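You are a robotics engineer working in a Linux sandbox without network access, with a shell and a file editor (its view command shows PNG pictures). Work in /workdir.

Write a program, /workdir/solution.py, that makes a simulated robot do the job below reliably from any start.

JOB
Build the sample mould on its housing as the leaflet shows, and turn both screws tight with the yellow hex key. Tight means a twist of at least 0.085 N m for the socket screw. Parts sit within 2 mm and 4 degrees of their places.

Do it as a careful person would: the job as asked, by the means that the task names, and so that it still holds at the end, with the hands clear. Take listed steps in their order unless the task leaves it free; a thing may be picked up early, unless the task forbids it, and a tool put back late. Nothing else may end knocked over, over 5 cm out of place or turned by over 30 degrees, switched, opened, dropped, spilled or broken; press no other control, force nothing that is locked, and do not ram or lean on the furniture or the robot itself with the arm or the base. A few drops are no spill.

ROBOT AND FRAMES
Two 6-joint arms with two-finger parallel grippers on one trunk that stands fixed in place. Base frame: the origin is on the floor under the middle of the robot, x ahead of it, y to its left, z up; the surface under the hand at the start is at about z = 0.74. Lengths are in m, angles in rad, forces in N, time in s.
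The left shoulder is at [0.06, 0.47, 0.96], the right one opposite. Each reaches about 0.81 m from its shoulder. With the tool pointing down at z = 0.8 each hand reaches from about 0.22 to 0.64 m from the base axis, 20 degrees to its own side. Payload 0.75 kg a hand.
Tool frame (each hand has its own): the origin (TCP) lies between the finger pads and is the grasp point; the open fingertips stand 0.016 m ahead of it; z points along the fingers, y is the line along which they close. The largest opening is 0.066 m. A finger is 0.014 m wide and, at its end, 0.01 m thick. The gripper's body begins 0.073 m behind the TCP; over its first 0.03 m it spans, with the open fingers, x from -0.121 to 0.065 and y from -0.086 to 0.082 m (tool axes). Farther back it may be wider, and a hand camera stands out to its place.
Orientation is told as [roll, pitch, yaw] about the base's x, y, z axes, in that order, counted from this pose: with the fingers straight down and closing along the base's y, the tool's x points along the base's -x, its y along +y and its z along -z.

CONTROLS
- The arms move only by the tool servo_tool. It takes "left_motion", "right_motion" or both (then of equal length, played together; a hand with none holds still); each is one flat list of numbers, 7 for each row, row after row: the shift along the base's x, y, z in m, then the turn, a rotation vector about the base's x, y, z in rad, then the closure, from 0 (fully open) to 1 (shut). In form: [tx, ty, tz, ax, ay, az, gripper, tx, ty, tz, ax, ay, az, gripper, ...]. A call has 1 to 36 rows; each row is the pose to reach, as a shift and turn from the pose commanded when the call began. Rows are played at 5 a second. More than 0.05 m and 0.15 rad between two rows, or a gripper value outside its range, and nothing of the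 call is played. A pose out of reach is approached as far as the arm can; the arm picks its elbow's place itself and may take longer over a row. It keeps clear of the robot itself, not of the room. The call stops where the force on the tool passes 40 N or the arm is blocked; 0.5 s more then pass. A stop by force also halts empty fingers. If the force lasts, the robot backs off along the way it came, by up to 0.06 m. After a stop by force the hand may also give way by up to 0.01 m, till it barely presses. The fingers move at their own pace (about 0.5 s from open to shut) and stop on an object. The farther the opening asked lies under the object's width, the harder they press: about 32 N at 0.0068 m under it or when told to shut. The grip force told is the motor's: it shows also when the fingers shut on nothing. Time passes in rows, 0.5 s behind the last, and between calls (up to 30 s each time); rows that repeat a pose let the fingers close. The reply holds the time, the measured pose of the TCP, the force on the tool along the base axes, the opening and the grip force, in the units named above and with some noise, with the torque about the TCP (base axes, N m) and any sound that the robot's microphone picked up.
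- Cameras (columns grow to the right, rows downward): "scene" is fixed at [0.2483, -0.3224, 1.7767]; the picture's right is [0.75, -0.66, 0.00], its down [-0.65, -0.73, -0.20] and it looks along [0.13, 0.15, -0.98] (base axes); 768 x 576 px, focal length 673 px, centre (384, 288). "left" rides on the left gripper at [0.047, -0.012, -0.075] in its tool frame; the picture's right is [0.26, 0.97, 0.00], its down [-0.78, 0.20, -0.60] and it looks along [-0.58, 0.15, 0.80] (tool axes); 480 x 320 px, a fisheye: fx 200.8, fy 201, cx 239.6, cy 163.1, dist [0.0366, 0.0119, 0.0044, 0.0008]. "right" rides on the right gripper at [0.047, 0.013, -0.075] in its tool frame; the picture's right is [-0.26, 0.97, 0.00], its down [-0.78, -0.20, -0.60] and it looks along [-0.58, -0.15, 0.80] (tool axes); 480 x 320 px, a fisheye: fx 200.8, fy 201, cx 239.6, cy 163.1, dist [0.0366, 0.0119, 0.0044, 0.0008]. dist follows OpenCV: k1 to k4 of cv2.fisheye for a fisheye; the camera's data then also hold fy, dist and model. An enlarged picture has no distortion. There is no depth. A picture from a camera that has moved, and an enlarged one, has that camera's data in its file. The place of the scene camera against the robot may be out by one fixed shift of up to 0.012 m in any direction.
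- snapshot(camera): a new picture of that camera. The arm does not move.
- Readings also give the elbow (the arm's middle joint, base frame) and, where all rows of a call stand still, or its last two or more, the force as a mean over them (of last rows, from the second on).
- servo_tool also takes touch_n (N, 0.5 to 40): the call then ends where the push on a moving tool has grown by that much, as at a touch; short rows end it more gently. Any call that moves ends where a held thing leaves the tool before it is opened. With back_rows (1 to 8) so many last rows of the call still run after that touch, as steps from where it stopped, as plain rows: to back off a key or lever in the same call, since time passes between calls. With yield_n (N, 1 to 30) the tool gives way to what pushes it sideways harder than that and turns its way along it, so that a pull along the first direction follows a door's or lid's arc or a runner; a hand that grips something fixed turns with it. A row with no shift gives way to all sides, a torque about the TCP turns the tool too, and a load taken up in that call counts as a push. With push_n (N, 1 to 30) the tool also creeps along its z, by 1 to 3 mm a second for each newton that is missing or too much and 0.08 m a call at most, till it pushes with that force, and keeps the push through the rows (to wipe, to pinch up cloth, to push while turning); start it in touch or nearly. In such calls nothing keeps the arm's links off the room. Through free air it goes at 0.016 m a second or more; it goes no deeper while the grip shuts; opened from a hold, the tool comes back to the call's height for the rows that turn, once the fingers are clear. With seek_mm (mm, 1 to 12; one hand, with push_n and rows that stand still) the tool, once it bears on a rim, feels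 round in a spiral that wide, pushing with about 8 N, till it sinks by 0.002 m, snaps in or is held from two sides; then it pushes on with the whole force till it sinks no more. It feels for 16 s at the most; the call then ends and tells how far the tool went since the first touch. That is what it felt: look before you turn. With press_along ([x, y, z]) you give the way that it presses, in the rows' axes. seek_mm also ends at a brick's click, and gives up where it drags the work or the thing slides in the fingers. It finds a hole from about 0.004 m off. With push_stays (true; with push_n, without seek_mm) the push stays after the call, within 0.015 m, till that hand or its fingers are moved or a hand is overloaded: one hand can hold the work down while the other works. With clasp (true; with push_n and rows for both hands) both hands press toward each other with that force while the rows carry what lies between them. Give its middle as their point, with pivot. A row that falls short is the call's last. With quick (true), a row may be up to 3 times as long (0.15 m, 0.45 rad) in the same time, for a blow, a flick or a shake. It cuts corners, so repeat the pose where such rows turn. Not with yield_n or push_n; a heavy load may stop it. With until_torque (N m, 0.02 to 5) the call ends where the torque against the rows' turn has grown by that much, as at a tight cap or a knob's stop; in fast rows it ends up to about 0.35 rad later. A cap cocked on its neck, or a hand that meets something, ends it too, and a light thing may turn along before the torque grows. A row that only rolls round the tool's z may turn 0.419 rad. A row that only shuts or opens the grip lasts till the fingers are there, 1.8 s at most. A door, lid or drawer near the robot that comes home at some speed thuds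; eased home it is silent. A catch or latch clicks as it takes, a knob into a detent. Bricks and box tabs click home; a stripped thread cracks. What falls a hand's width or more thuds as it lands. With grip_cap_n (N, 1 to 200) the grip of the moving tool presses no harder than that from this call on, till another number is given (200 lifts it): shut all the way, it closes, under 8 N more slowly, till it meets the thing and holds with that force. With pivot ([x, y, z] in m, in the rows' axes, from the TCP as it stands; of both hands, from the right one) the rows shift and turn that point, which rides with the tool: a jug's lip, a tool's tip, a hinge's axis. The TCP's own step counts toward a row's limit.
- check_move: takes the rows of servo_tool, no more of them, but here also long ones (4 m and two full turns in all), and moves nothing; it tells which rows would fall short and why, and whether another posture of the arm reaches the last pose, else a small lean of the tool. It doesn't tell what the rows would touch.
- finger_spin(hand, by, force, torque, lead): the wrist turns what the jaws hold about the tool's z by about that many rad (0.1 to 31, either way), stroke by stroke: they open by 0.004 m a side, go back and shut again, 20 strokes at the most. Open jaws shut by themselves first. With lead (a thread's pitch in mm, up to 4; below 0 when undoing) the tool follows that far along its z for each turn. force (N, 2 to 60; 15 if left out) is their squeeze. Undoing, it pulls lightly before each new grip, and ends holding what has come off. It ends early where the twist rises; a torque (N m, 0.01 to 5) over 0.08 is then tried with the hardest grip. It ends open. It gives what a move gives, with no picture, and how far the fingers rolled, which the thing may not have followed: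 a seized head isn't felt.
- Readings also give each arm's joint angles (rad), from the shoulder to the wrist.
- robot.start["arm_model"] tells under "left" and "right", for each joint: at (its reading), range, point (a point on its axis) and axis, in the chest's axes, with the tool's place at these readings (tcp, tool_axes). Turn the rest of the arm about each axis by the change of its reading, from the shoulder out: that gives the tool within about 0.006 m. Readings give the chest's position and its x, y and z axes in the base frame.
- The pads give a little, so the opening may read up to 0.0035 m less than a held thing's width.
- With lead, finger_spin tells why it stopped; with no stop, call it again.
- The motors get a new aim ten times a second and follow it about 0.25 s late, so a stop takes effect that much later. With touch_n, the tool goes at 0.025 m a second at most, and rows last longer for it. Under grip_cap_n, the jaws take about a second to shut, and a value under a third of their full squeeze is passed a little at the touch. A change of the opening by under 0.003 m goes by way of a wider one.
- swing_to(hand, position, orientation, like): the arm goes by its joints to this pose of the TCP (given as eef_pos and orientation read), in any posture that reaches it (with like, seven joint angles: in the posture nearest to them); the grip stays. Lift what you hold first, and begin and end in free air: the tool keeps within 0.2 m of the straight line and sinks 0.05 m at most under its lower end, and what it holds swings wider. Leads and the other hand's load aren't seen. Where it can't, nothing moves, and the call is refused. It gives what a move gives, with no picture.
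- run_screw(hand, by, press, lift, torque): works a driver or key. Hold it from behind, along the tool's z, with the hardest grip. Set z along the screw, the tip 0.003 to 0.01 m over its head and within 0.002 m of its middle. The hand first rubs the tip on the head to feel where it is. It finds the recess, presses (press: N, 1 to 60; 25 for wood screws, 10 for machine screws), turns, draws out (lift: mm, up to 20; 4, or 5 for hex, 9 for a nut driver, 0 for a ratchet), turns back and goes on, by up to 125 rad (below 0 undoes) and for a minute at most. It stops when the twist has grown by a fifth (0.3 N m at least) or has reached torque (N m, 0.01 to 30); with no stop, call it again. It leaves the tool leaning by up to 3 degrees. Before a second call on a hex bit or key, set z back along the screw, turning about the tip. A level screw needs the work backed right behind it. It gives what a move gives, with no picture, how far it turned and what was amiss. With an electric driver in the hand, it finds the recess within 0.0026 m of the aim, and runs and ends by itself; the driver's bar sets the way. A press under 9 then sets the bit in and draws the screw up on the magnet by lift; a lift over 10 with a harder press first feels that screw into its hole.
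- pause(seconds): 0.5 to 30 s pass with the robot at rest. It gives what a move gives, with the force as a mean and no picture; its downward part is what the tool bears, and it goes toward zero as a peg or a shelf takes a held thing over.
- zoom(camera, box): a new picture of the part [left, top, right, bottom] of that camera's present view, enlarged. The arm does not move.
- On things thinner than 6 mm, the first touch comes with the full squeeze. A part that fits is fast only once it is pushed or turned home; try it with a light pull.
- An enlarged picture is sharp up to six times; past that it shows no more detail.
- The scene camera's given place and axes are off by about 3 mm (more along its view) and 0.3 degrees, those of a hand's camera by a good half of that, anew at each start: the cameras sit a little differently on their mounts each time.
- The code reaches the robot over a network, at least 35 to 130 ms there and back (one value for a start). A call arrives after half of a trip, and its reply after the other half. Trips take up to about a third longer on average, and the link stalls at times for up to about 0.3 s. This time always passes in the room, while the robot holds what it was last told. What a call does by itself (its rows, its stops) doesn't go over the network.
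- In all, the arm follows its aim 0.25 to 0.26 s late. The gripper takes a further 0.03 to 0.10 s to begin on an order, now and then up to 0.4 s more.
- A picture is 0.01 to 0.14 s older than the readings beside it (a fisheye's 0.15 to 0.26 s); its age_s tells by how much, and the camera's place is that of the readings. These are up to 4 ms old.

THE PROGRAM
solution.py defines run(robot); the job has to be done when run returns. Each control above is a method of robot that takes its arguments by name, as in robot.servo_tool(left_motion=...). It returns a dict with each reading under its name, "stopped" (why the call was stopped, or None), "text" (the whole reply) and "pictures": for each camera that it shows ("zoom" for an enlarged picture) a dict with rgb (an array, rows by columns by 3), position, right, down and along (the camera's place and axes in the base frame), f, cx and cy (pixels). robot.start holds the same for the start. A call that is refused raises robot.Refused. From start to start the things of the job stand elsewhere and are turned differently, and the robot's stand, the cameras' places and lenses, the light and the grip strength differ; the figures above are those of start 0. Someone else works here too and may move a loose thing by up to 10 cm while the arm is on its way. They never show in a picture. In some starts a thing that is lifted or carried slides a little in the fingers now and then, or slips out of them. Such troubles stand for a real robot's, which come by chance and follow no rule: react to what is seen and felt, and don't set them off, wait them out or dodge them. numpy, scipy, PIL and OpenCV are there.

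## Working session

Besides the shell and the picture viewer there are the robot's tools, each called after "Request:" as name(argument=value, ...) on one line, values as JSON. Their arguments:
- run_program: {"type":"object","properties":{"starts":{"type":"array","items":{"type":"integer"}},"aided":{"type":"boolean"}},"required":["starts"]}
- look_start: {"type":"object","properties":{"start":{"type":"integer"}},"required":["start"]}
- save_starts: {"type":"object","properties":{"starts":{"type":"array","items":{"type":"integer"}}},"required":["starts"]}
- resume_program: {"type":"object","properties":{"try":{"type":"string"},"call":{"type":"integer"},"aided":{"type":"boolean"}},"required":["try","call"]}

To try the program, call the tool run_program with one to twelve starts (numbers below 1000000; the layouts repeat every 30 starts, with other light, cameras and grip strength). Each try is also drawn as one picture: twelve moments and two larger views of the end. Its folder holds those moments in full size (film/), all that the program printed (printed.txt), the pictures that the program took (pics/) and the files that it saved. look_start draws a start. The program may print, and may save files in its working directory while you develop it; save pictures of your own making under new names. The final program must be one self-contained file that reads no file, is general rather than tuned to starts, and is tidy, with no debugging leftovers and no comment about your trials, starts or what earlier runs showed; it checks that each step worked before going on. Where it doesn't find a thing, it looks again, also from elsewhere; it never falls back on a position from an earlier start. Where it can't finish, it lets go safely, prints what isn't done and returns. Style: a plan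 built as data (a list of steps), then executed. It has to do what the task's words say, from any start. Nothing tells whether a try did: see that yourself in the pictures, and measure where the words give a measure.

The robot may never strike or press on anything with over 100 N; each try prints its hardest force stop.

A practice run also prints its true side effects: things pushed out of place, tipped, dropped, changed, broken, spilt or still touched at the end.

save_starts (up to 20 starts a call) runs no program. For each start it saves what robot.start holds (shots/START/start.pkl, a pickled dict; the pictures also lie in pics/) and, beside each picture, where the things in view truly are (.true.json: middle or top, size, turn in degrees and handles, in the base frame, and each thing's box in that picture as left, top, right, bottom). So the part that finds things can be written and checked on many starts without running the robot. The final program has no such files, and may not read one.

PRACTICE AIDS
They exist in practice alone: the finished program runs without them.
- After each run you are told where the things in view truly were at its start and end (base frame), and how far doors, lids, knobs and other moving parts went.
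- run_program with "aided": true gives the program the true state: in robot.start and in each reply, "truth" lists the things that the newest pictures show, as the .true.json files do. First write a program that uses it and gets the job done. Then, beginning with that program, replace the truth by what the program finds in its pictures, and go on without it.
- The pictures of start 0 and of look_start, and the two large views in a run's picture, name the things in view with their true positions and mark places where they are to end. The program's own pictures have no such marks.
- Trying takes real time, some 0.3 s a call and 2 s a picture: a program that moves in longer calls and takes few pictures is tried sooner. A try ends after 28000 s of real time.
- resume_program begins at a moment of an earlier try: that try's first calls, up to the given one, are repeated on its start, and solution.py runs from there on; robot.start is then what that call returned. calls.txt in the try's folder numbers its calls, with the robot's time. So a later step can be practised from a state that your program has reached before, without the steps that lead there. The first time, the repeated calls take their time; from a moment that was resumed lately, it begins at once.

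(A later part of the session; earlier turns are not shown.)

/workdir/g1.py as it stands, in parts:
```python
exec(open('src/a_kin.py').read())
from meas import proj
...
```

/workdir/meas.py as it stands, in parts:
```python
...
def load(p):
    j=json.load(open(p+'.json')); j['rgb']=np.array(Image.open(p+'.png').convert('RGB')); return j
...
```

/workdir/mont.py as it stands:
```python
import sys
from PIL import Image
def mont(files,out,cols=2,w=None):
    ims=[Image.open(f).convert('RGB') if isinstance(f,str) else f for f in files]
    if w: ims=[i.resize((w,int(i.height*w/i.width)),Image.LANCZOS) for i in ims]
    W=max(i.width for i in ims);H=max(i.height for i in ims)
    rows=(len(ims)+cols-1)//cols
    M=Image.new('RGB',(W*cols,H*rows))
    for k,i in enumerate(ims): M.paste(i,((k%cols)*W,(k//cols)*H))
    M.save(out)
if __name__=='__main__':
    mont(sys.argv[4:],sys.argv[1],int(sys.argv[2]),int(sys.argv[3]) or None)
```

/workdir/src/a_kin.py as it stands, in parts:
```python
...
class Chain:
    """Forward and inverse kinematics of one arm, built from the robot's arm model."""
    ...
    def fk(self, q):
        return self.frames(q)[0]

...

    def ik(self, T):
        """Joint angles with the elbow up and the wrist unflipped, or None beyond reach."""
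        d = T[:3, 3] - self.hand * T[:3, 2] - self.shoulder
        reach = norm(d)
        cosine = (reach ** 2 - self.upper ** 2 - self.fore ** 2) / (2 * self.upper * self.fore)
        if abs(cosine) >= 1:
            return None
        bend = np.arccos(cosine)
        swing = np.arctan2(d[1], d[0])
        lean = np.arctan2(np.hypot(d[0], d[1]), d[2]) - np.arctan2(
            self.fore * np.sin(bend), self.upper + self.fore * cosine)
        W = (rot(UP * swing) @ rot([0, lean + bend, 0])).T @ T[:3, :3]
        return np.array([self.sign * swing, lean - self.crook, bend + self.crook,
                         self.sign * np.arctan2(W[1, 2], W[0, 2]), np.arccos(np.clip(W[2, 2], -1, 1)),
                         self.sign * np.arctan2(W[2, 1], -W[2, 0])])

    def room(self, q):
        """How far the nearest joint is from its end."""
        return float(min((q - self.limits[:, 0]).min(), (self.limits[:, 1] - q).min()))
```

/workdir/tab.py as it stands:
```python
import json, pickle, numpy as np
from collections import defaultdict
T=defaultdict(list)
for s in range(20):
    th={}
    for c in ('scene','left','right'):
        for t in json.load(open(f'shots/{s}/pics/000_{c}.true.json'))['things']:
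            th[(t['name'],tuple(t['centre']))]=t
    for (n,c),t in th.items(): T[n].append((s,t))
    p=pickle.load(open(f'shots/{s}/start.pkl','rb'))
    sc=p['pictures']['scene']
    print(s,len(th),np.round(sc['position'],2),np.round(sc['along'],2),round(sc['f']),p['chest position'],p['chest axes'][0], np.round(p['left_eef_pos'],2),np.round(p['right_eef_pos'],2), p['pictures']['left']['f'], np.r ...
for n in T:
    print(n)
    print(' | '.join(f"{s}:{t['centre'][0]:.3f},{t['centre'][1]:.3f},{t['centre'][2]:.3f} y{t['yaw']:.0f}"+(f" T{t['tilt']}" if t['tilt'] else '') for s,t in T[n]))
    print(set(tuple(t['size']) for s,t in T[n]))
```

```bash
cd /workdir && cat src/g_cell.py src/y_dev.py e8.py mk.sh dev.py
```

```text
# ---------------------------------------------------------------- the work cell: free paths and looks

class Thing(Node):
    def __init__(self, kind, T):
        super().__init__(T, shape=SHAPES[kind])
        self.kind, self.fixed = kind, False

    @property
    def middle(self):
        return carry(self.world, self.shape.middle)

    @property
    def corners(self):
        return carry(self.world, self.shape.corners)


class Obstacles:
    """Bodies to keep clear of, and the table."""

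    def __init__(self, bodies, table=TABLE):
        self.bodies, self.table = [(shape, T, inv(T)) for shape, T in bodies], table
        corners = [carry(T, shape.corners) for shape, T in bodies]
        self.low = np.array([c.min(0) for c in corners]).reshape(-1, 3)
        self.high = np.array([c.max(0) for c in corners]).reshape(-1, 3)

    def room(self, bodies, within):
        """How near these bodies come to an obstacle, up to a limit."""
        for shape, T in bodies:
            corners, back = carry(T, shape.corners), inv(T)
            low, high = corners.min(0), corners.max(0)
            within = min(within, low[2] - self.table)
            reach = max(within, 0)
            for k in np.flatnonzero(((self.low < high + reach) & (self.high > low - reach)).all(1)):
                other, place, other_back = self.bodies[k]
                within = min(within, other.distance(carry(other_back @ T, shape.skeleton), reach),
                             shape.distance(carry(back @ place, other.skeleton), reach))
        return within


def tool_pose(position, yaw, tilt=0.0):
    """The tool pointing down and, by the tilt, towards the heading that its camera looks in."""
    return pose(position, rot(UP * yaw) @ rot([0, -tilt, 0]) @ TOOL_DOWN)


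class Cell:
    """The robot and all that is known of the things before it."""

    def __init__(self, robot):
        self.robot, self.belief, self.things = robot, Belief(), []
        self.arms = [Arm(robot, side, self.belief) for side in ('left', 'right')]
        self.arms[0].other, self.arms[1].other = self.arms[::-1]
        self.overview = robot.start['pictures']['scene']
        self.scene = Node(camera_pose(self.overview))
        self.belief.enter(self.scene, spread_of((5, 5, 8), 0.3))

    def add(self, kind, T, spread):
        thing = Thing(kind, T)
        self.things.append(thing)
        self.belief.enter(thing, spread)
        return thing

    def all_of(self, kind):
        return [thing for thing in self.things if thing.kind == kind]

    def obstacles(self, without=(), table=TABLE):
        return Obstacles([(t.shape, t.world) for t in self.things
                          if t not in without and t.parent not in self.arms], table)

    # -- moving

    def raised(self, arm, q, height):
        """The posture with the wrist lifted round the shoulder, and the tool turned as before."""
        T, points, axes = arm.chain.frames(q)
        wrist = points[3] - points[0]
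        lifted = arm.chain.ik(shifted(T, rot(-axes[1] * height / norm(wrist)) @ wrist - wrist))
        return q if lifted is None or np.abs(lifted - q).max() > 1.2 else lifted

    def tucked(self, arm, q):
        """The posture drawn in towards the shoulder, high above the table."""
        return np.array([q[0], -0.35, 1.75, 0, 1.5, q[5]])

    def routes(self, arm, goal):
        start = arm.q
        if np.abs(goal - start).max() < 0.5:
            yield [start, goal]
        for height in (0.04, 0.09, 0.15, 0.22):
            yield [start, self.raised(arm, start, height), self.raised(arm, goal, height), goal]
        for height in (0.08, 0.16):
            ends = [self.raised(arm, q, height) for q in (start, goal)]
            for middle in ([(start + goal) / 2], [start, goal]):
                yield [start, ends[0]] + [self.tucked(arm, q) for q in middle] + [ends[1], goal]

    def rows_along(self, arm, corners):
        """Joint readings along a route, one to a row, with rounded corners and a soft start and stop."""
        fine = np.vstack([np.linspace(a, b, 9)[:-1] for a, b in zip(corners, corners[1:])] + corners[-1:])
        poses = [arm.chain.fk(q) for q in fine]
        steps = [gap(a, b) for a, b in zip(poses, poses[1:])]
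        clock = np.cumsum([0] + [max(norm(s[:3]) / 0.036, norm(s[3:]) / 0.125, 1e-6) for s in steps])
        times = np.linspace(0, clock[-1], int(clock[-1]) + 2)
        rows = np.array([np.interp(times, clock, column) for column in fine.T]).T
        padded = np.vstack([rows[:1], rows, rows[-1:], rows[-1:]])
        return (padded[:-2] + padded[1:-1] + padded[2:]) / 3

    def free_route(self, arm, goal):
        obstacles, partner = self.obstacles(), Obstacles(arm.other.bodies(), 0)
        ends = [(arm.true_pose(q)[:3, 3], obstacles.room(arm.bodies(q), 0.02)) for q in (arm.q, goal)]
        apart = min(0.045, 0.8 * partner.room(arm.bodies(), 0.06))

        def free(q):
            bodies = arm.bodies(q)
            margin = min([0.02] + [0.7 * room - MM + 0.15 * norm(bodies[0][1][:3, 3] - at) for at, room in ends])
            return obstacles.room(bodies, 0.02) >= margin and partner.room(bodies, 0.05) >= apart

        for corners in self.routes(arm, goal):
            rows = self.rows_along(arm, corners)
            if all(free(q) for q in rows[::-1]) and all(free(q) for q in (rows[1:] + rows[:-1]) / 2):
                return list(rows)
        return None

    def travel(self, arm, T):
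        """Bring the tool to a pose by a free path; the other arm makes way if need be."""
        goal = arm.joints_for(T)
        if goal is None or arm.chain.room(goal) < 0:
            raise Trouble(f'the {arm.side} hand cannot reach its place')
        rows = self.free_route(arm, goal)
        if rows is None and not self.parked(arm.other):
            self.park(arm.other, alone=True)
            rows = self.free_route(arm, goal)
        self.go(arm, rows)

    def go(self, arm, rows):
        if rows is None:
            raise Trouble(f'the {arm.side} hand has no free path')
        arm.follow(rows + rows[-1:])

    def rest_pose(self, arm):
        return tool_pose([0.15, arm.sign * 0.72, 1.08], arm.sign * 1.2)

    def parked(self, arm):
        return norm(gap(arm.T, self.rest_pose(arm))[:3]) < 0.06

    def park(self, arm, alone=False):
        if self.parked(arm):
            return
        if alone:
            self.go(arm, self.free_route(arm, arm.joints_for(self.rest_pose(arm))))
        else:
            self.travel(arm, self.rest_pose(arm))

    # -- looking

    def zoom(self, camera, pixels, size, least, node):
        """An enlarged view that takes in these pixels."""
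        low, high = pixels.min(0), pixels.max(0)
        extent = np.minimum(np.maximum(high - low, least), size)
        corner = np.clip((low + high - extent) / 2, 0, size - extent)
        box = [int(v) for v in np.r_[corner, corner + extent]]
        picture = self.robot.zoom(camera=camera, box=box)['pictures']['zoom']
        return View(picture, node, [body for arm in self.arms for body in arm.bodies(loaded=False)])

    def hand_view(self, arm, points, margin=10):
        size = arm.lens[2]
        pixels = arm.fisheye(points)
        pixels = np.clip(np.vstack([pixels - margin, pixels + margin]), size * [0.14, 0.02], size * [0.86, 0.98])
        return self.zoom(arm.side, pixels, size, 56, arm.camera)

    def scene_view(self, points, margin=8):
        whole = View(self.overview, self.scene)
        pixels = whole.project(points)[0]
        return self.zoom('scene', np.vstack([pixels - margin, pixels + margin]), whole.size, whole.size / 6, self.scene)

    def study(self, views, things, least=0.4, tries=800):
        """Fit the things to the views. If the views bear them out, learn from it and return True."""
        things = [t for t in things if any(v.inside(v.project(t.corners)[0], -20).any() for v in views)]
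        if not things:
            return False
        fit = self.belief.fit(views, things, self.things).run(tries)
        if fit.quality() < least:
            fit.undo()
            return False
        self.belief.absorb(fit)
        return True

    def landmarks(self):
        return [thing for thing in self.things if thing.fixed and thing.kind != 'leaflet']

    def find_fingertips(self, arm):
        """Learn where the camera sits against the open fingers."""
        tips = Node(np.eye(4), arm, fingertip_shape(arm.width / MM))
        view = self.hand_view(arm, carry(arm.T, np.vstack(tips.shape.lines)))
        view.screens = []
        fit = self.belief.fit([view], [tips]).run(2000)
        if fit.quality() < 0.7:
            fit.undo()
            return False
        self.belief.absorb(fit)
        return True


import pickle, time, os, sys, traceback
LOGF = open('log.txt', 'w')
CALLS = [0]
NOW = [0.0]
def mmdeg(g): return np.round(np.r_[g[:3] / MM, g[3:] / DEG], 2)
np.set_printoptions(precision=4, suppress=True, linewidth=200)
def log(*a):
    print(f'[{CALLS[0]} {NOW[0]:.0f}s]', *a, file=LOGF, flush=True)
class Spy:
    def __init__(s, robot):
        s.r = robot; s.start = robot.start; s.Refused = robot.Refused; s.truth = robot.start.get('truth')
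    def __getattr__(s, n):
        f = getattr(s.r, n)
        def g(**k):
            r = f(**k); CALLS[0] += 1; NOW[0] = r.get('time') or NOW[0]; s.last = r
            if r.get('truth'): s.truth = r['truth']
            if r.get('stopped'): log('STOPPED', n, r['stopped'])
            for line in r.get('text', '').split('\n'):
                if any(w in line for w in ('sound', 'heard', 'short', 'reach')): log('NOTE', line[:200])
            return r
        return g
def overlay(view, things, blockers=()):
    im = np.ascontiguousarray(view.rgb.astype(np.uint8))
    for t in things:
        tr = Trace(view, t, list(dict.fromkeys(list(things) + list(blockers))), [], 5)
        for p in tr.pixels: cv2.circle(im, tuple(np.round(p * 16).astype(int).tolist()), 10, (255, 0, 255), -1, cv2.LINE_AA, 4)
    return im
os.makedirs('ov', exist_ok=True)
_zoom = Cell.zoom
def zoom(s, camera, *a):
    v = _zoom(s, camera, *a); v.tag = f'{CALLS[0]:04d}_{camera[0]}'; v.shown = []
    return v
Cell.zoom = zoom
_run = Fit.run
def frun(s, *a, **k):
    t0 = time.process_time(); _run(s, *a, **k)
    if all(hasattr(v, 'tag') for v in s.views) and not QUIET[0]:
        off = s.offset().reshape(-1, 6)
        log('fit', [v.tag for v in s.views], f'Q={s.quality():.2f} cpu={time.process_time() - t0:.1f}',
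            ' '.join(f"{getattr(t, 'kind', '?')[:7]}:{s.quality([t]):.2f}/{s.seen.get(t, 0)}" for t in s.things if s.seen.get(t, 0)),
            '|', ' '.join(f"{getattr(n, 'kind', getattr(n, 'side', 'cam'))[:7]}{np.round(mmdeg(o), 1).tolist()}" for n, o in zip(s.free, off) if np.abs(mmdeg(o)).max() > 0.5))
        for v in s.views:
            v.shown = list(dict.fromkeys(v.shown + s.things))
            cv2.imwrite(f'ov/{v.tag}.jpg', overlay(v, v.shown, s.blockers)[..., ::-1], [1, 88])
    return s
QUIET = [False]
Fit.run = frun
NAMES = {'ejector plate': 'ejector plate', 'retainer plate': 'retainer plate', 'core plate': 'core plate', 'core insert': 'insert',
         'cavity plate': 'cavity plate', 'sprue bush': 'bush', 'ejector pin': 'pin', 'return spring': 'spring', 'socket screw': 'screw'}
def from_truth(cell):
    tr = cell.robot.start['truth']
    pin = max((t['centre'] for t in tr if t['name'] == 'ejector pin'), key=lambda c: c[1]); o = np.array([pin[0], pin[1], TABLE])
    for kind, d in (('housing', (.17, -.205)), ('pin rack', (0, -.055)), ('screw rack', (-.015, -.475)), ('key stand', (.09, -.585))):
        cell.add(kind, flat(o + [*d, 0], -90 * DEG), spread_of((1, 1, .05), (.02, .02, .3)) if kind != 'screw rack' else spread_of((8, 8, .05), (.02, .02, .3))).fixed = True
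    cell.add('key', flat(o + [.09, -.585, .004], -90 * DEG), spread_of((1, 1, .1), (1, 1, 2)))
    cell.add('leaflet', flat(o + [.42, -.205, 0], -90 * DEG), spread_of(1, 1)).fixed = True
    for t in tr:
        if t['name'] in NAMES:
            cell.add(NAMES[t['name']], flat([*t['centre'][:2], t['foot_top_z'][0]], t['yaw'] * DEG), spread_of((1, 1, .05), (.1, .1, 1)))
def run(robot):
    cell=Cell(Spy(robot)); from_truth(cell); L,R=cell.arms
    cell.park(L)
    H=cell.all_of('housing')[0].middle
    for arm,spots in ((R,[([-.2,-.2,.2],.6,.2),([-.2,-.35,.16],-.7,0),([-.1,-.15,.17],1.8,.5),([-.1,-.3,.2],-2.4,0)]),(L,[([-.2,.3,.2],-.6,.2),([-.15,.35,.16],-1.8,.5)])):
        for k,(d,yaw,tilt) in enumerate(spots):
            cell.travel(arm,tool_pose(H+d,yaw,tilt))
            if k==0: log('tips',cell.find_fingertips(arm),arm.camera.T[:3,3])
            v=cell.hand_view(arm,carry(arm.camera.world,[[-.7,-.6,1],[.7,.45,1]]),0)
            cell.study([v],[t for t in cell.things if t.kind!='leaflet'],tries=2000)
            log(arm.side,arm.errors[:6]/DEG,arm.errors[6:9]/MM,mmdeg(arm.errors[9:]))
    cell.park(L)
    rg=np.random.default_rng(0)
    for k in range(10):
        T=tool_pose(H+[-.02,-.03,.115]+rg.uniform(-1,1,3)*[.02,.02,0] if k<6 else [.35,-.4,.86]+rg.uniform(-1,1,3)*[.05,.05,0],rg.uniform(.3,1.5),rg.uniform(.2,.5))
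        cell.travel(R,shifted(T,[0,0,.02])); log('travel',mmdeg(gap(R.T,shifted(T,[0,0,.02]))))
        R.glide(T,.005); log('glide',mmdeg(gap(R.T,T)))
        for j in range(8):
            c=CALLS[0]; ok=R.settle(T,within=(.4,.6,1,.7),tries=1)
            if CALLS[0]>c: log('   ',mmdeg(gap(R.T,T)))
            if ok: break
        R.glide(shifted(T,[0,0,-.005]),.0025); log('down',mmdeg(gap(R.T,shifted(T,[0,0,-.005]))))
    # touch the table
    R.grip(0.0)
    P=np.array([.30,-.30,0]) if H[1]<-.16 else np.array([.47,-.27,0])
    P=np.array([.47,-.27,0])
    for tilt,roll,op in ((0,0,0),(.6,0,0),(-.5,0,0),(0,.35,0),(0,-.35,0)):
        T=tool_pose(P+[0,0,.78],.5,tilt); T=T@pose(axes=rot([roll,0,0]))
        cell.travel(R,shifted(T,[0,0,.02])); R.glide(shifted(T,[0,0,-.015]),.005); R.settle(shifted(T,[0,0,-.015]))
        R.glide(shifted(T,[0,0,-.03]),.002,free=False)
        v=cell.hand_view(R,carry(R.camera.world,[[-.9,-.8,1],[.9,.45,1]]),0)
        cell.study([v],[t for t in cell.things if t.kind!='leaflet'])
        log('touch',tilt,roll,round((R.T[2,3]-TABLE)*1e3,2),R.T[2,:3],R.wrench[:3])
        R.glide(shifted(T,[0,0,.02]),free=False)
#!/bin/bash
cd /workdir; cat src/[a-w]_*.py src/y_dev.py "$@" > solution.py; python3 -m py_compile solution.py && wc -l solution.py
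import pickle, sys, json, time, glob
from PIL import Image
from mont import mont
for _f in sorted(glob.glob('/workdir/src/[a-w]_*.py')): exec(compile(open(_f).read(),_f,'exec'))
np.set_printoptions(precision=4,suppress=True,linewidth=170)
def overlay(view,things,blockers=(),scale=2,crop=None):
    im=cv2.resize(view.rgb.astype(np.uint8),None,fx=scale,fy=scale,interpolation=cv2.INTER_CUBIC)
    for t in things:
        tr=Trace(view,t,list(things)+list(blockers),[],3)
        for p in tr.pixels: cv2.circle(im,tuple(np.round(((p+0.5)*scale-0.5)*16).astype(int).tolist()),12,(255,0,255),-1,cv2.LINE_AA,4)
    return Image.fromarray(im)
def mmdeg(g): return np.round(np.r_[g[:3]/MM,g[3:]/DEG],2)
def plot(series,w=700,h=170,title=''):
    im=np.full((h,w,3),255,np.uint8); cols=[(0,0,220),(220,0,0),(0,150,0),(200,130,0),(150,0,150),(0,150,150)]
    lo=min(np.nanmin(s) for s in series); hi=max(np.nanmax(s) for s in series); hi=max(hi,lo+1e-6)
    st=10**np.floor(np.log10((hi-lo)/2)); st*=1 if (hi-lo)/st<8 else 2 if (hi-lo)/st<15 else 5
    Y=lambda v:(h-6-(v-lo)/(hi-lo)*(h-12))
    for g in np.arange(np.ceil(lo/st)*st,hi,st):
        cv2.line(im,(0,int(Y(g))),(w,int(Y(g))),(215,215,215)); cv2.putText(im,f'{g:g}'[:6],(0,int(Y(g))),0,.35,(0,0,0))
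    for s,c in zip(series,cols):
        P=np.c_[30+np.arange(len(s))*(w-35)/max(1,len(s)-1),Y(np.asarray(s,float))]
        cv2.polylines(im,[(P*16).astype(np.int32)],False,c,1,cv2.LINE_AA,4)
    cv2.putText(im,title,(40,12),0,.45,(0,0,0)); return Image.fromarray(im)
```

View /workdir/start0/pics/000_scene.png

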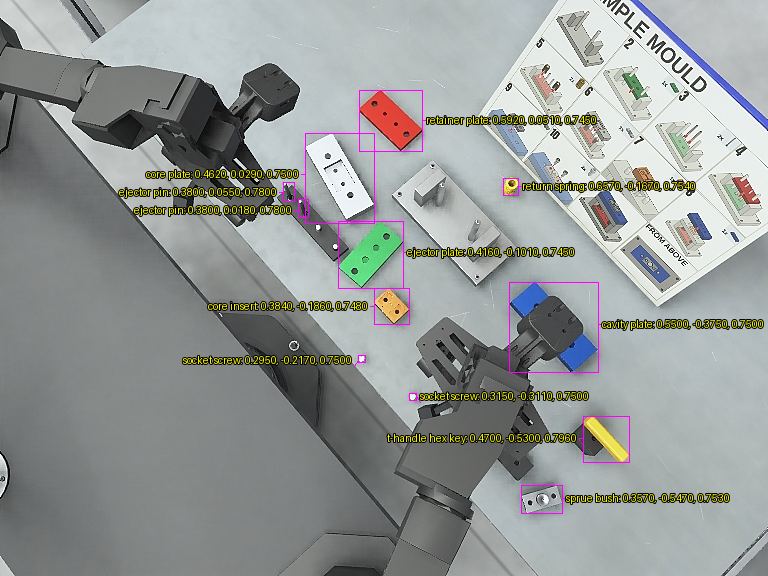

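```bash
cd /workdir && python3 tab.py | head -120; ls runs runs/012* v pics | head -120
```

```text
0 13 [ 0.25 -0.32  1.78] [ 0.13  0.15 -0.98] 673 [-0.0, -0.0002, 0.9601] [1.0, 0.0, 0.0] [0.29 0.   1.04] [ 0.35 -0.35  1.03] 200.8 [0.06 0.47 0.  ]
1 13 [0.05 0.05 1.83] [ 0.35 -0.05 -0.94] 700 [-0.0001, -0.0003, 0.96] [1.0, -0.0002, 0.0] [0.4 0.2 1. ] [ 0.34 -0.1   1.03] 200.8 [0.06 0.47 0.  ]
2 14 [ 0.19 -0.12  1.82] [ 0.2   0.24 -0.95] 657 [0.0001, 0.0001, 0.9599] [1.0, 0.0, 0.0] [0.44 0.35 1.04] [ 0.35 -0.07  1.  ] 200.8 [0.06 0.47 0.  ]
3 13 [ 0.03 -0.78  1.44] [ 0.41  0.59 -0.69] 692 [0.0001, 0.0001, 0.9598] [1.0, -0.0002, 0.0] [0.29 0.05 1.07] [ 0.32 -0.27  1.08] 200.8 [0.06 0.47 0.  ]
4 13 [0.16 0.1  1.78] [ 0.21 -0.12 -0.97] 554 [-0.0, -0.0001, 0.96] [1.0, -0.0002, 0.0] [0.35 0.24 1.09] [ 0.33 -0.12  1.  ] 200.8 [0.06 0.47 0.  ]
5 13 [ 0.2  -0.04  1.86] [ 0.08  0.03 -1.  ] 597 [-0.0, 0.0001, 0.96] [1.0, -0.0002, 0.0] [0.38 0.18 1.  ] [ 0.33 -0.12  1.  ] 200.8 [0.06 0.47 0.  ]
6 13 [ 0.26 -0.23  1.89] [ 0.2   0.1  -0.98] 691 [0.0, -0.0001, 0.96] [1.0, -0.0002, 0.0] [0.33 0.13 1.04] [ 0.32 -0.14  1.  ] 200.8 [0.06 0.47 0.  ]
7 13 [ 0.08 -0.6   2.13] [ 0.18  0.25 -0.95] 791 [-0.0, -0.0, 0.96] [1.0, 0.0, 0.0] [0.35 0.02 0.99] [ 0.38 -0.33  1.1 ] 200.8 [0.06 0.47 0.  ]
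8 13 [-0.06 -0.05  2.15] [ 0.3  -0.06 -0.95] 791 [0.0, -0.0001, 0.96] [1.0, -0.0002, 0.0] [0.35 0.07 0.99] [ 0.33 -0.26  1.11] 200.8 [0.06 0.47 0.  ]
9 14 [ 0.03 -0.32  1.78] [ 0.25  0.28 -0.93] 709 [-0.0002, 0.0, 0.96] [1.0, 0.0, 0.0] [0.35 0.03 0.99] [ 0.39 -0.39  1.03] 200.8 [0.06 0.47 0.  ]
10 13 [ 0.07 -0.34  1.78] [ 0.31  0.24 -0.92] 695 [-0.0001, 0.0, 0.96] [1.0, -0.0002, 0.0] [0.35 0.07 1.  ] [ 0.35 -0.23  1.07] 200.8 [0.06 0.47 0.  ]
11 13 [0.1  0.02 1.83] [ 0.32 -0.1  -0.94] 661 [-0.0001, -0.0, 0.9601] [1.0, -0.0002, 0.0] [0.36 0.22 1.06] [ 0.38 -0.17  1.  ] 200.8 [0.06 0.47 0.  ]
12 13 [ 0.15 -0.23  1.77] [ 0.23  0.21 -0.95] 693 [-0.0001, -0.0, 0.9602] [1.0, 0.0, 0.0] [0.37 0.2  1.02] [ 0.33 -0.11  1.  ] 200.8 [0.06 0.47 0.  ]
13 12 [-0.11  0.03  2.06] [ 0.39 -0.09 -0.92] 791 [-0.0001, -0.0, 0.9598] [1.0, 0.0, 0.0] [0.32 0.14 1.05] [ 0.32 -0.15  1.05] 200.8 [0.06 0.47 0.  ]
14 12 [0.31 0.93 1.72] [ 0.09 -0.73 -0.67] 791 [-0.0001, -0.0001, 0.9599] [1.0, 0.0, 0.0] [0.33 0.14 1.05] [ 0.34 -0.09  1.  ] 200.8 [0.06 0.47 0.  ]
15 14 [ 0.19 -0.84  1.5 ] [ 0.21  0.73 -0.64] 718 [-0.0, 0.0002, 0.9599] [1.0, -0.0002, 0.0] [0.26 0.12 1.07] [ 0.38 -0.17  1.  ] 200.8 [0.06 0.47 0.  ]
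16 13 [ 0.17 -0.12  1.85] [ 0.18  0.02 -0.98] 642 [0.0, -0.0, 0.9601] [1.0, 0.0, 0.0] [0.35 0.05 0.99] [ 0.35 -0.29  1.06] 200.8 [0.06 0.47 0.  ]
17 13 [ 0.08 -0.3   2.16] [ 0.26  0.16 -0.95] 791 [0.0, -0.0002, 0.9599] [1.0, -0.0002, 0.0] [0.34 0.11 1.02] [ 0.35 -0.23  1.06] 200.8 [0.06 0.47 0.  ]
18 11 [ 0.12 -0.17  1.83] [ 0.18  0.08 -0.98] 524 [0.0, -0.0001, 0.9601] [1.0, 0.0, 0.0] [0.34 0.1  1.  ] [ 0.33 -0.14  1.06] 200.8 [0.06 0.47 0.  ]
19 13 [ 0.14 -0.28  1.82] [ 0.22  0.13 -0.97] 685 [0.0001, -0.0002, 0.9601] [1.0, -0.0002, 0.0] [0.28 0.06 1.06] [ 0.44 -0.34  1.04] 200.8 [0.06 0.47 0.  ]
ejector plate
0:0.416,-0.101,0.745 y-173 | 1:0.346,0.322,0.745 y-133 | 2:0.380,0.257,0.745 y-25 | 3:0.391,0.129,0.745 y139 | 4:0.367,0.298,0.745 y-120 | 5:0.330,0.327,0.745 y-22 | 6:0.573,0.119,0.745 y-17 | 7:0.381,0.148,0.745 y171 | 8:0.438,-0.043,0.745 y-29 | 9:0.260,0.152,0.745 y140 | 10:0.548,-0.024,0.745 y152 | 11:0.435,0.275,0.745 y180 | 12:0.320,-0.055,0.745 y-91 | 13:0.336,0.226,0.745 y-95 | 14:0.412,0.234,0.745 y-87 | 15:0.331,0.138,0.745 y-138 | 16:0.273,-0.018,0.745 y-103 | 17:0.422,0.110,0.745 y165 | 18:0.381,0.258,0.745 y128 | 19:0.450,-0.041,0.745 y36
{(0.1, 0.05, 0.01)}
retainer plate
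0:0.592,0.051,0.745 y-87 | 1:0.429,0.164,0.745 y-141 | 2:0.386,0.403,0.745 y-129 | 3:0.605,0.188,0.745 y-52 | 4:0.520,0.287,0.745 y33 | 5:0.316,0.207,0.745 y-132 | 6:0.463,0.258,0.745 y-24 | 7:0.538,0.056,0.745 y8 | 8:0.366,0.097,0.745 y63 | 9:0.385,0.149,0.745 y-178 | 10:0.358,0.088,0.745 y-125 | 11:0.673,0.263,0.745 y-90 | 12:0.463,0.381,0.745 y-167 | 13:0.468,0.239,0.745 y65 | 14:0.497,-0.033,0.745 y37 | 15:0.320,0.306,0.745 y39 | 16:0.421,-0.040,0.745 y-163 | 17:0.541,0.117,0.745 y100 | 18:0.462,0.107,0.745 y68 | 19:0.323,0.106,0.745 y49
{(0.1, 0.05, 0.01)}
core plate
0:0.462,0.029,0.750 y-102 | 1:0.595,0.175,0.750 y119 | 2:0.559,0.147,0.750 y75 | 3:0.564,0.032,0.750 y70 | 4:0.434,0.153,0.750 y171 | 5:0.526,0.165,0.750 y-7 | 6:0.657,0.297,0.750 y176 | 7:0.459,-0.060,0.750 y175 | 8:0.542,0.052,0.750 y89 | 9:0.509,-0.009,0.750 y18 | 10:0.653,0.117,0.750 y-174 | 11:0.599,0.148,0.750 y-172 | 12:0.550,0.138,0.750 y135 | 13:0.568,0.067,0.750 y43 | 14:0.595,0.219,0.750 y49 | 15:0.477,0.119,0.750 y-177 | 16:0.535,0.067,0.750 y-25 | 17:0.449,-0.113,0.750 y-86 | 18:0.594,0.224,0.750 y29 | 19:0.507,0.101,0.750 y-130
{(0.14, 0.05, 0.02)}
core insert
0:0.384,-0.186,0.748 y-89 | 1:0.382,-0.122,0.748 y-49 | 2:0.563,-0.239,0.748 y163 | 3:0.329,-0.195,0.748 y43 | 4:0.399,-0.049,0.748 y119 | 5:0.261,-0.110,0.748 y145 | 6:0.521,-0.325,0.748 y-14 | 7:0.526,-0.421,0.748 y-114 | 8:0.558,-0.238,0.748 y-118 | 9:0.550,-0.222,0.748 y-148 | 10:0.481,-0.443,0.748 y-104 | 11:0.352,-0.102,0.748 y-45 | 12:0.590,-0.162,0.748 y-8 | 13:0.266,-0.136,0.748 y144 | 14:0.409,-0.243,0.748 y1 | 15:0.602,-0.268,0.748 y30 | 16:0.387,-0.160,0.748 y105 | 17:0.544,-0.497,0.748 y130 | 18:0.497,0.002,0.748 y-14 | 19:0.394,-0.357,0.748 y133
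{(0.046, 0.032, 0.016)}
cavity plate
0:0.550,-0.375,0.750 y-91 | 1:0.419,-0.335,0.750 y124 | 2:0.463,-0.124,0.750 y103 | 3:0.477,-0.447,0.750 y-103 | 4:0.508,-0.304,0.750 y-64 | 5:0.374,-0.160,0.750 y-87 | 6:0.394,-0.578,0.750 y7 | 7:0.519,-0.548,0.750 y149 | 8:0.295,-0.311,0.750 y-3 | 9:0.518,-0.413,0.750 y50 | 10:0.352,-0.452,0.750 y115 | 11:0.416,-0.211,0.750 y-155 | 12:0.470,-0.293,0.750 y-123 | 13:0.361,-0.202,0.750 y-68 | 14:0.594,-0.293,0.750 y154 | 15:0.555,-0.421,0.750 y-38 | 16:0.610,-0.461,0.750 y179 | 17:0.648,-0.344,0.750 y44 | 18:0.530,-0.363,0.750 y96 | 19:0.347,-0.261,0.750 y174
{(0.14, 0.05, 0.02)}
sprue bush
0:0.357,-0.547,0.753 y-26 | 1:0.470,0.063,0.753 y-29 | 2:0.259,0.015,0.753 y-158 | 3:0.268,-0.494,0.753 y-156 | 4:0.326,-0.212,0.752 y-168 T54 | 5:0.603,-0.187,0.753 y-168 | 6:0.390,-0.140,0.753 y97 | 7:0.272,-0.633,0.753 y-67 T90 | 8:0.392,-0.407,0.753 y10 | 9:0.311,-0.279,0.753 y-14 | 10:0.298,-0.222,0.753 y-5 | 11:0.566,-0.396,0.753 y79 | 12:0.378,-0.176,0.753 y-163 | 13:0.618,-0.237,0.753 y-63 | 14:0.473,-0.127,0.753 y-66 | 15:0.443,-0.129,0.754 y-50 T24 | 16:0.303,-0.333,0.753 y120 | 17:0.318,-0.423,0.753 y-132 | 18:0.352,-0.527,0.754 y-64 T26 | 19:0.592,-0.537,0.753 y124
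{(0.054, 0.026, 0.026)}
ejector pin
0:0.380,0.055,0.780 y-90 | 0:0.380,0.018,0.780 y-90 | 1:0.330,0.105,0.780 y-90 | 1:0.330,0.068,0.780 y-90 | 2:0.280,0.305,0.780 y-90 | 2:0.280,0.268,0.780 y-90 | 3:0.330,0.005,0.780 y-90 | 3:0.330,-0.032,0.780 y-90 | 4:0.330,0.155,0.780 y-90 | 4:0.330,0.118,0.780 y-90 | 5:0.330,0.105,0.780 y-90 | 5:0.330,0.068,0.780 y-90 | 6:0.380,0.105,0.780 y-90 | 6:0.380,0.068,0.780 y-90 | 7:0.330,-0.045,0.780 y-90 | 7:0.330,-0.082,0.780 y-90 | 8:0.280,0.005,0.780 y-90 | 8:0.280,-0.032,0.780 y-90 | 9:0.280,0.005,0.780 y-90 | 9:0.280,-0.032,0.780 y-90 | 10:0.280,0.005,0.780 y-90 | 10:0.280,-0.032,0.780 y-90 | 11:0.380,0.105,0.780 y-90 | 11:0.380,0.068,0.780 y-90 | 12:0.330,0.155,0.780 y-90 | 12:0.330,0.118,0.780 y-90 | 13:0.330,0.055,0.780 y-90 | 13:0.330,0.018,0.780 y-90 | 14:0.430,0.105,0.780 y-90 | 14:0.430,0.068,0.780 y-90 | 15:0.330,0.055,0.780 y-90 | 15:0.330,0.018,0.780 y-90 | 16:0.330,0.005,0.780 y-90 | 16:0.330,-0.032,0.780 y-90 | 17:0.380,0.005,0.780 y-90 | 17:0.380,-0.032,0.780 y-90 | 18:0.330,0.055,0.780 y-90 | 18:0.330,0.018,0.780 y-90 | 19:0.330,0.005,0.780 y-90 | 19:0.330,-0.032,0.780 y-90
{(0.01, 0.01, 0.071)}
return spring
0:0.657,-0.167,0.754 y146 | 0:0.405,-0.381,0.754 y110 | 1:0.286,0.036,0.754 y99 | 1:0.395,0.072,0.754 y45 | 2:0.384,0.115,0.754 y9 | 2:0.558,0.257,0.754 y-166 | 3:0.430,0.231,0.754 y92 | 3:0.372,-0.271,0.754 y146 | 4:0.271,-0.143,0.754 y76 | 4:0.346,-0.133,0.754 y-167 | 5:0.493,-0.216,0.754 y160 | 5:0.255,-0.177,0.754 y146 | 6:0.410,0.091,0.754 y-8 | 6:0.517,0.209,0.754 y-143 | 7:0.435,-0.402,0.754 y164 | 7:0.289,-0.194,0.754 y110 | 8:0.406,0.231,0.754 y150 | 8:0.367,-0.042,0.750 y102 T90 | 9:0.331,0.183,0.754 y50 | 9:0.396,-0.304,0.754 y-164 | 10:0.566,0.049,0.754 y-105 | 10:0.333,0.174,0.754 y-155 | 11:0.478,-0.124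,0.754 y94 | 11:0.429,-0.082,0.754 y142 | 12:0.312,-0.134,0.750 y-6 T90 | 12:0.444,0.172,0.754 y5 | 13:0.334,0.217,0.764 y-135 | 13:0.599,-0.159,0.754 y-139 | 14:0.581,0.041,0.754 y13 | 14:0.346,0.207,0.754 y100 | 15:0.588,0.104,0.754 y179 | 15:0.320,0.274,0.764 y-69 | 16:0.401,-0.389,0.754 y8 | 16:0.397,-0.097,0.750 y-161 T90 | 17:0.567,-0.013,0.754 y-51 | 17:0.372,0.218,0.754 y101 | 18:0.346,0.145,0.754 y113 | 18:0.240,-0.335,0.754 y-42 | 19:0.296,-0.031,0.754 y6 | 19:0.412,0.213,0.754 y133
{(0.02, 0.02, 0.029)}
socket screw
0:0.295,-0.217,0.750 y-8 | 0:0.315,-0.311,0.750 y170 | 1:0.497,-0.236,0.750 y-119 | 1:0.260,-0.254,0.750 y-127 | 2:0.210,0.112,0.750 y47 | 2:0.399,-0.223,0.750 y110 | 3:0.280,-0.163,0.750 y79 | 3:0.392,-0.306,0.750 y-14 | 4:0.412,-0.321,0.750 y95 | 4:0.366,-0.177,0.750 y-109 | 5:0.316,-0.109,0.750 y-154 | 5:0.459,-0.324,0.750 y80 | 6:0.609,-0.220,0.750 y97 | 6:0.504,-0.347,0.750 y-53 | 7:0.379,-0.431,0.750 y111 | 7:0.513,-0.651,0.750 y-168 | 8:0.528,-0.535,0.750 y-107 | 8:0.561,-0.503,0.750 y-175 | 9:0.228,-0.401,0.750 y-76 | 9:0.316,-0.443,0.750 y-17 | 10:0.547,-0.477,0.750 y-11 | 10:0.474,-0.339,0.750 y99 | 11:0.609,-0.397,0.750 y73 | 11:0.441,-0.526,0.750 y50 | 12:0.292,-0.388,0.750 y17 | 12:0.242,-0.212,0.750 y-154 | 13:0.271,-0.446,0.750 y-26 | 13:0.380,-0.301,0.750 y152 | 14:0.671,-0.490,0.750 y74 | 14:0.364,-0.507,0.750 y144 | 15:0.509,-0.296,0.750 y-136 | 15:0.442,-0.274,0.750 y-106 | 16:0.519,-0.318,0.750 y-108 | 16:0.356,-0.320,0.750 y6 | 17:0.391,-0.462,0.750 y-22 | 17:0.493,-0.366,0.750 y-17 | 18:0.238,-0.193,0.750 y98 | 19:0.373,-0.596,0.750 y-107
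{(0.01, 0.01, 0.02)}
t-handle hex key
0:0.470,-0.530,0.796 y-90 | 1:0.420,-0.480,0.796 y-90 | 2:0.370,-0.280,0.796 y-90 | 3:0.420,-0.580,0.796 y-90 | 4:0.420,-0.430,0.796 y-90 | 5:0.420,-0.480,0.796 y-90 | 6:0.470,-0.480,0.796 y-90 | 7:0.420,-0.630,0.796 y-90 | 8:0.370,-0.580,0.796 y-90 | 9:0.370,-0.580,0.796 y-90 | 10:0.370,-0.580,0.796 y-90 | 11:0.470,-0.480,0.796 y-90 | 12:0.420,-0.430,0.796 y-90 | 15:0.420,-0.530,0.796 y-90 | 16:0.420,-0.580,0.796 y-90 | 17:0.470,-0.580,0.796 y-90 | 19:0.420,-0.580,0.796 y-90
{(0.072, 0.016, 0.104)}
leaflet
2:0.743,0.230,0.873 y-88 | 9:0.720,-0.093,0.873 y-94 | 15:0.755,-0.112,0.873 y-89 | 19:0.771,-0.145,0.873 y-80
{(0.42, 0.193, 0.265)}
pics:

runs:
002_start0
003_start0
004_start0
005_start0
006_start0
006_start30
006_start60
007_start0
007_start5
007_start60
008_start0
009_start0
009_start3
010_start0
011_start0
012_start0

runs/012_start0:
calls.txt
film
film.png
log.txt
ov
pics
printed.txt
solution.py
steps.pkl

v:
a.png
b.png
leaflet.png
```

```bash
cd /workdir && python3 - <<'E'
import re
s=open('src/a_kin.py').read()
a=s.index('    def ik(self, T):'); b=s.index('    def room(self, q):')
s=s[:a]+'''    def postures(self, poses):
        """Joint angles with the elbow up and the wrist unflipped, for any array of poses; NaN beyond reach."""
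        d = np.moveaxis(poses[..., :3, 3] - self.hand * poses[..., :3, 2] - self.shoulder, -1, 0)
        cosine = ((d ** 2).sum(0) - self.upper ** 2 - self.fore ** 2) / (2 * self.upper * self.fore)
        bend = np.arccos(np.where(np.abs(cosine) < 1, cosine, np.nan))
        swing = np.arctan2(d[1], d[0])
        lean = np.arctan2(np.hypot(d[0], d[1]), d[2]) - np.arctan2(
            self.fore * np.sin(bend), self.upper + self.fore * cosine)
        x, y, z = np.moveaxis(poses[..., :3, :3], (-2, -1), (0, 1))
        x, y = np.cos(swing) * x + np.sin(swing) * y, np.cos(swing) * y - np.sin(swing) * x
        x, z = np.cos(lean + bend) * x - np.sin(lean + bend) * z, np.sin(lean + bend) * x + np.cos(lean + bend) * z
        return np.stack([self.sign * swing, lean - self.crook, bend + self.crook, self.sign * np.arctan2(y[2], x[2]),
                         np.arccos(np.clip(z[2], -1, 1)), self.sign * np.arctan2(z[1], -z[0])], -1)

    def ik(self, T):
        q = self.postures(T)
        return None if np.isnan(q).any() else q

    def room(self, q):
        """How far the nearest joint is from its end."""
        return np.minimum(q - self.limits[:, 0], self.limits[:, 1] - q).min(-1)
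'''
open('src/a_kin.py','w').write(s)
E
cat > t2.py <<'E'
from dev import *
st=pickle.load(open('shots/0/start.pkl','rb'))
for side in ('left','right'):
    c=Chain(st['arm_model'][side],np.array(st['chest position']))
    print(c.limits.T,c.crook,c.sign)
    rg=np.random.default_rng(0)
    Q=rg.uniform([-1,-.5,.6,-2,.2,-3],[1,.8,2,2,2,3],(50,6)); Ts=np.array([c.fk(q) for q in Q])
    print(np.abs(c.postures(Ts)-Q).max(), np.abs(c.ik(Ts[0])-Q[0]).max())
print(st.keys())
E
OMP_NUM_THREADS=1 python3 t2.py; tail -30 runs/012_start0/calls.txt | cut -c1-200 | head -12
```

```text
[[-3.0543 -1.8151  0.0349 -3.0543 -1.8326 -3.0543]
 [ 3.0543  1.2217  3.1067  3.0543  2.1991  3.0543]] 0.19580299996682482 -1.0
2.886579864025407e-15 2.6645352591003757e-15
[[-3.0543 -1.8151  0.0349 -3.0543 -1.8326 -3.0543]
 [ 3.0543  1.2217  3.1067  3.0543  2.1991  3.0543]] 0.19607082690878047 1.0
2.886579864025407e-15 1.1102230246251565e-15
dict_keys(['stopped', 'text', 'time', 'left_eef_pos', 'left_orientation', 'left_wrist_force', 'left_torque', 'left_grip_width', 'left_grasp_force', 'left_joint angles', 'left_elbow', 'right_eef_pos', 'right_orientation', 'right_wrist_force', 'right_torque', 'right_grip_width', 'right_grasp_force', 'right_joint angles', 'right_elbow', 'chest position', 'chest axes', 'pictures', 'arm_model'])
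150 167.5 s swing_to
151 168.3 s swing_to
152 169.2 s swing_to
153 170.0 s swing_to
154 170.8 s swing_to
155 171.7 s swing_to
156 172.5 s swing_to
157 173.3 s swing_to
158 174.2 s swing_to
159 176.6 s servo_tool
160 177.5 s swing_to
161 178.3 s swing_to
```

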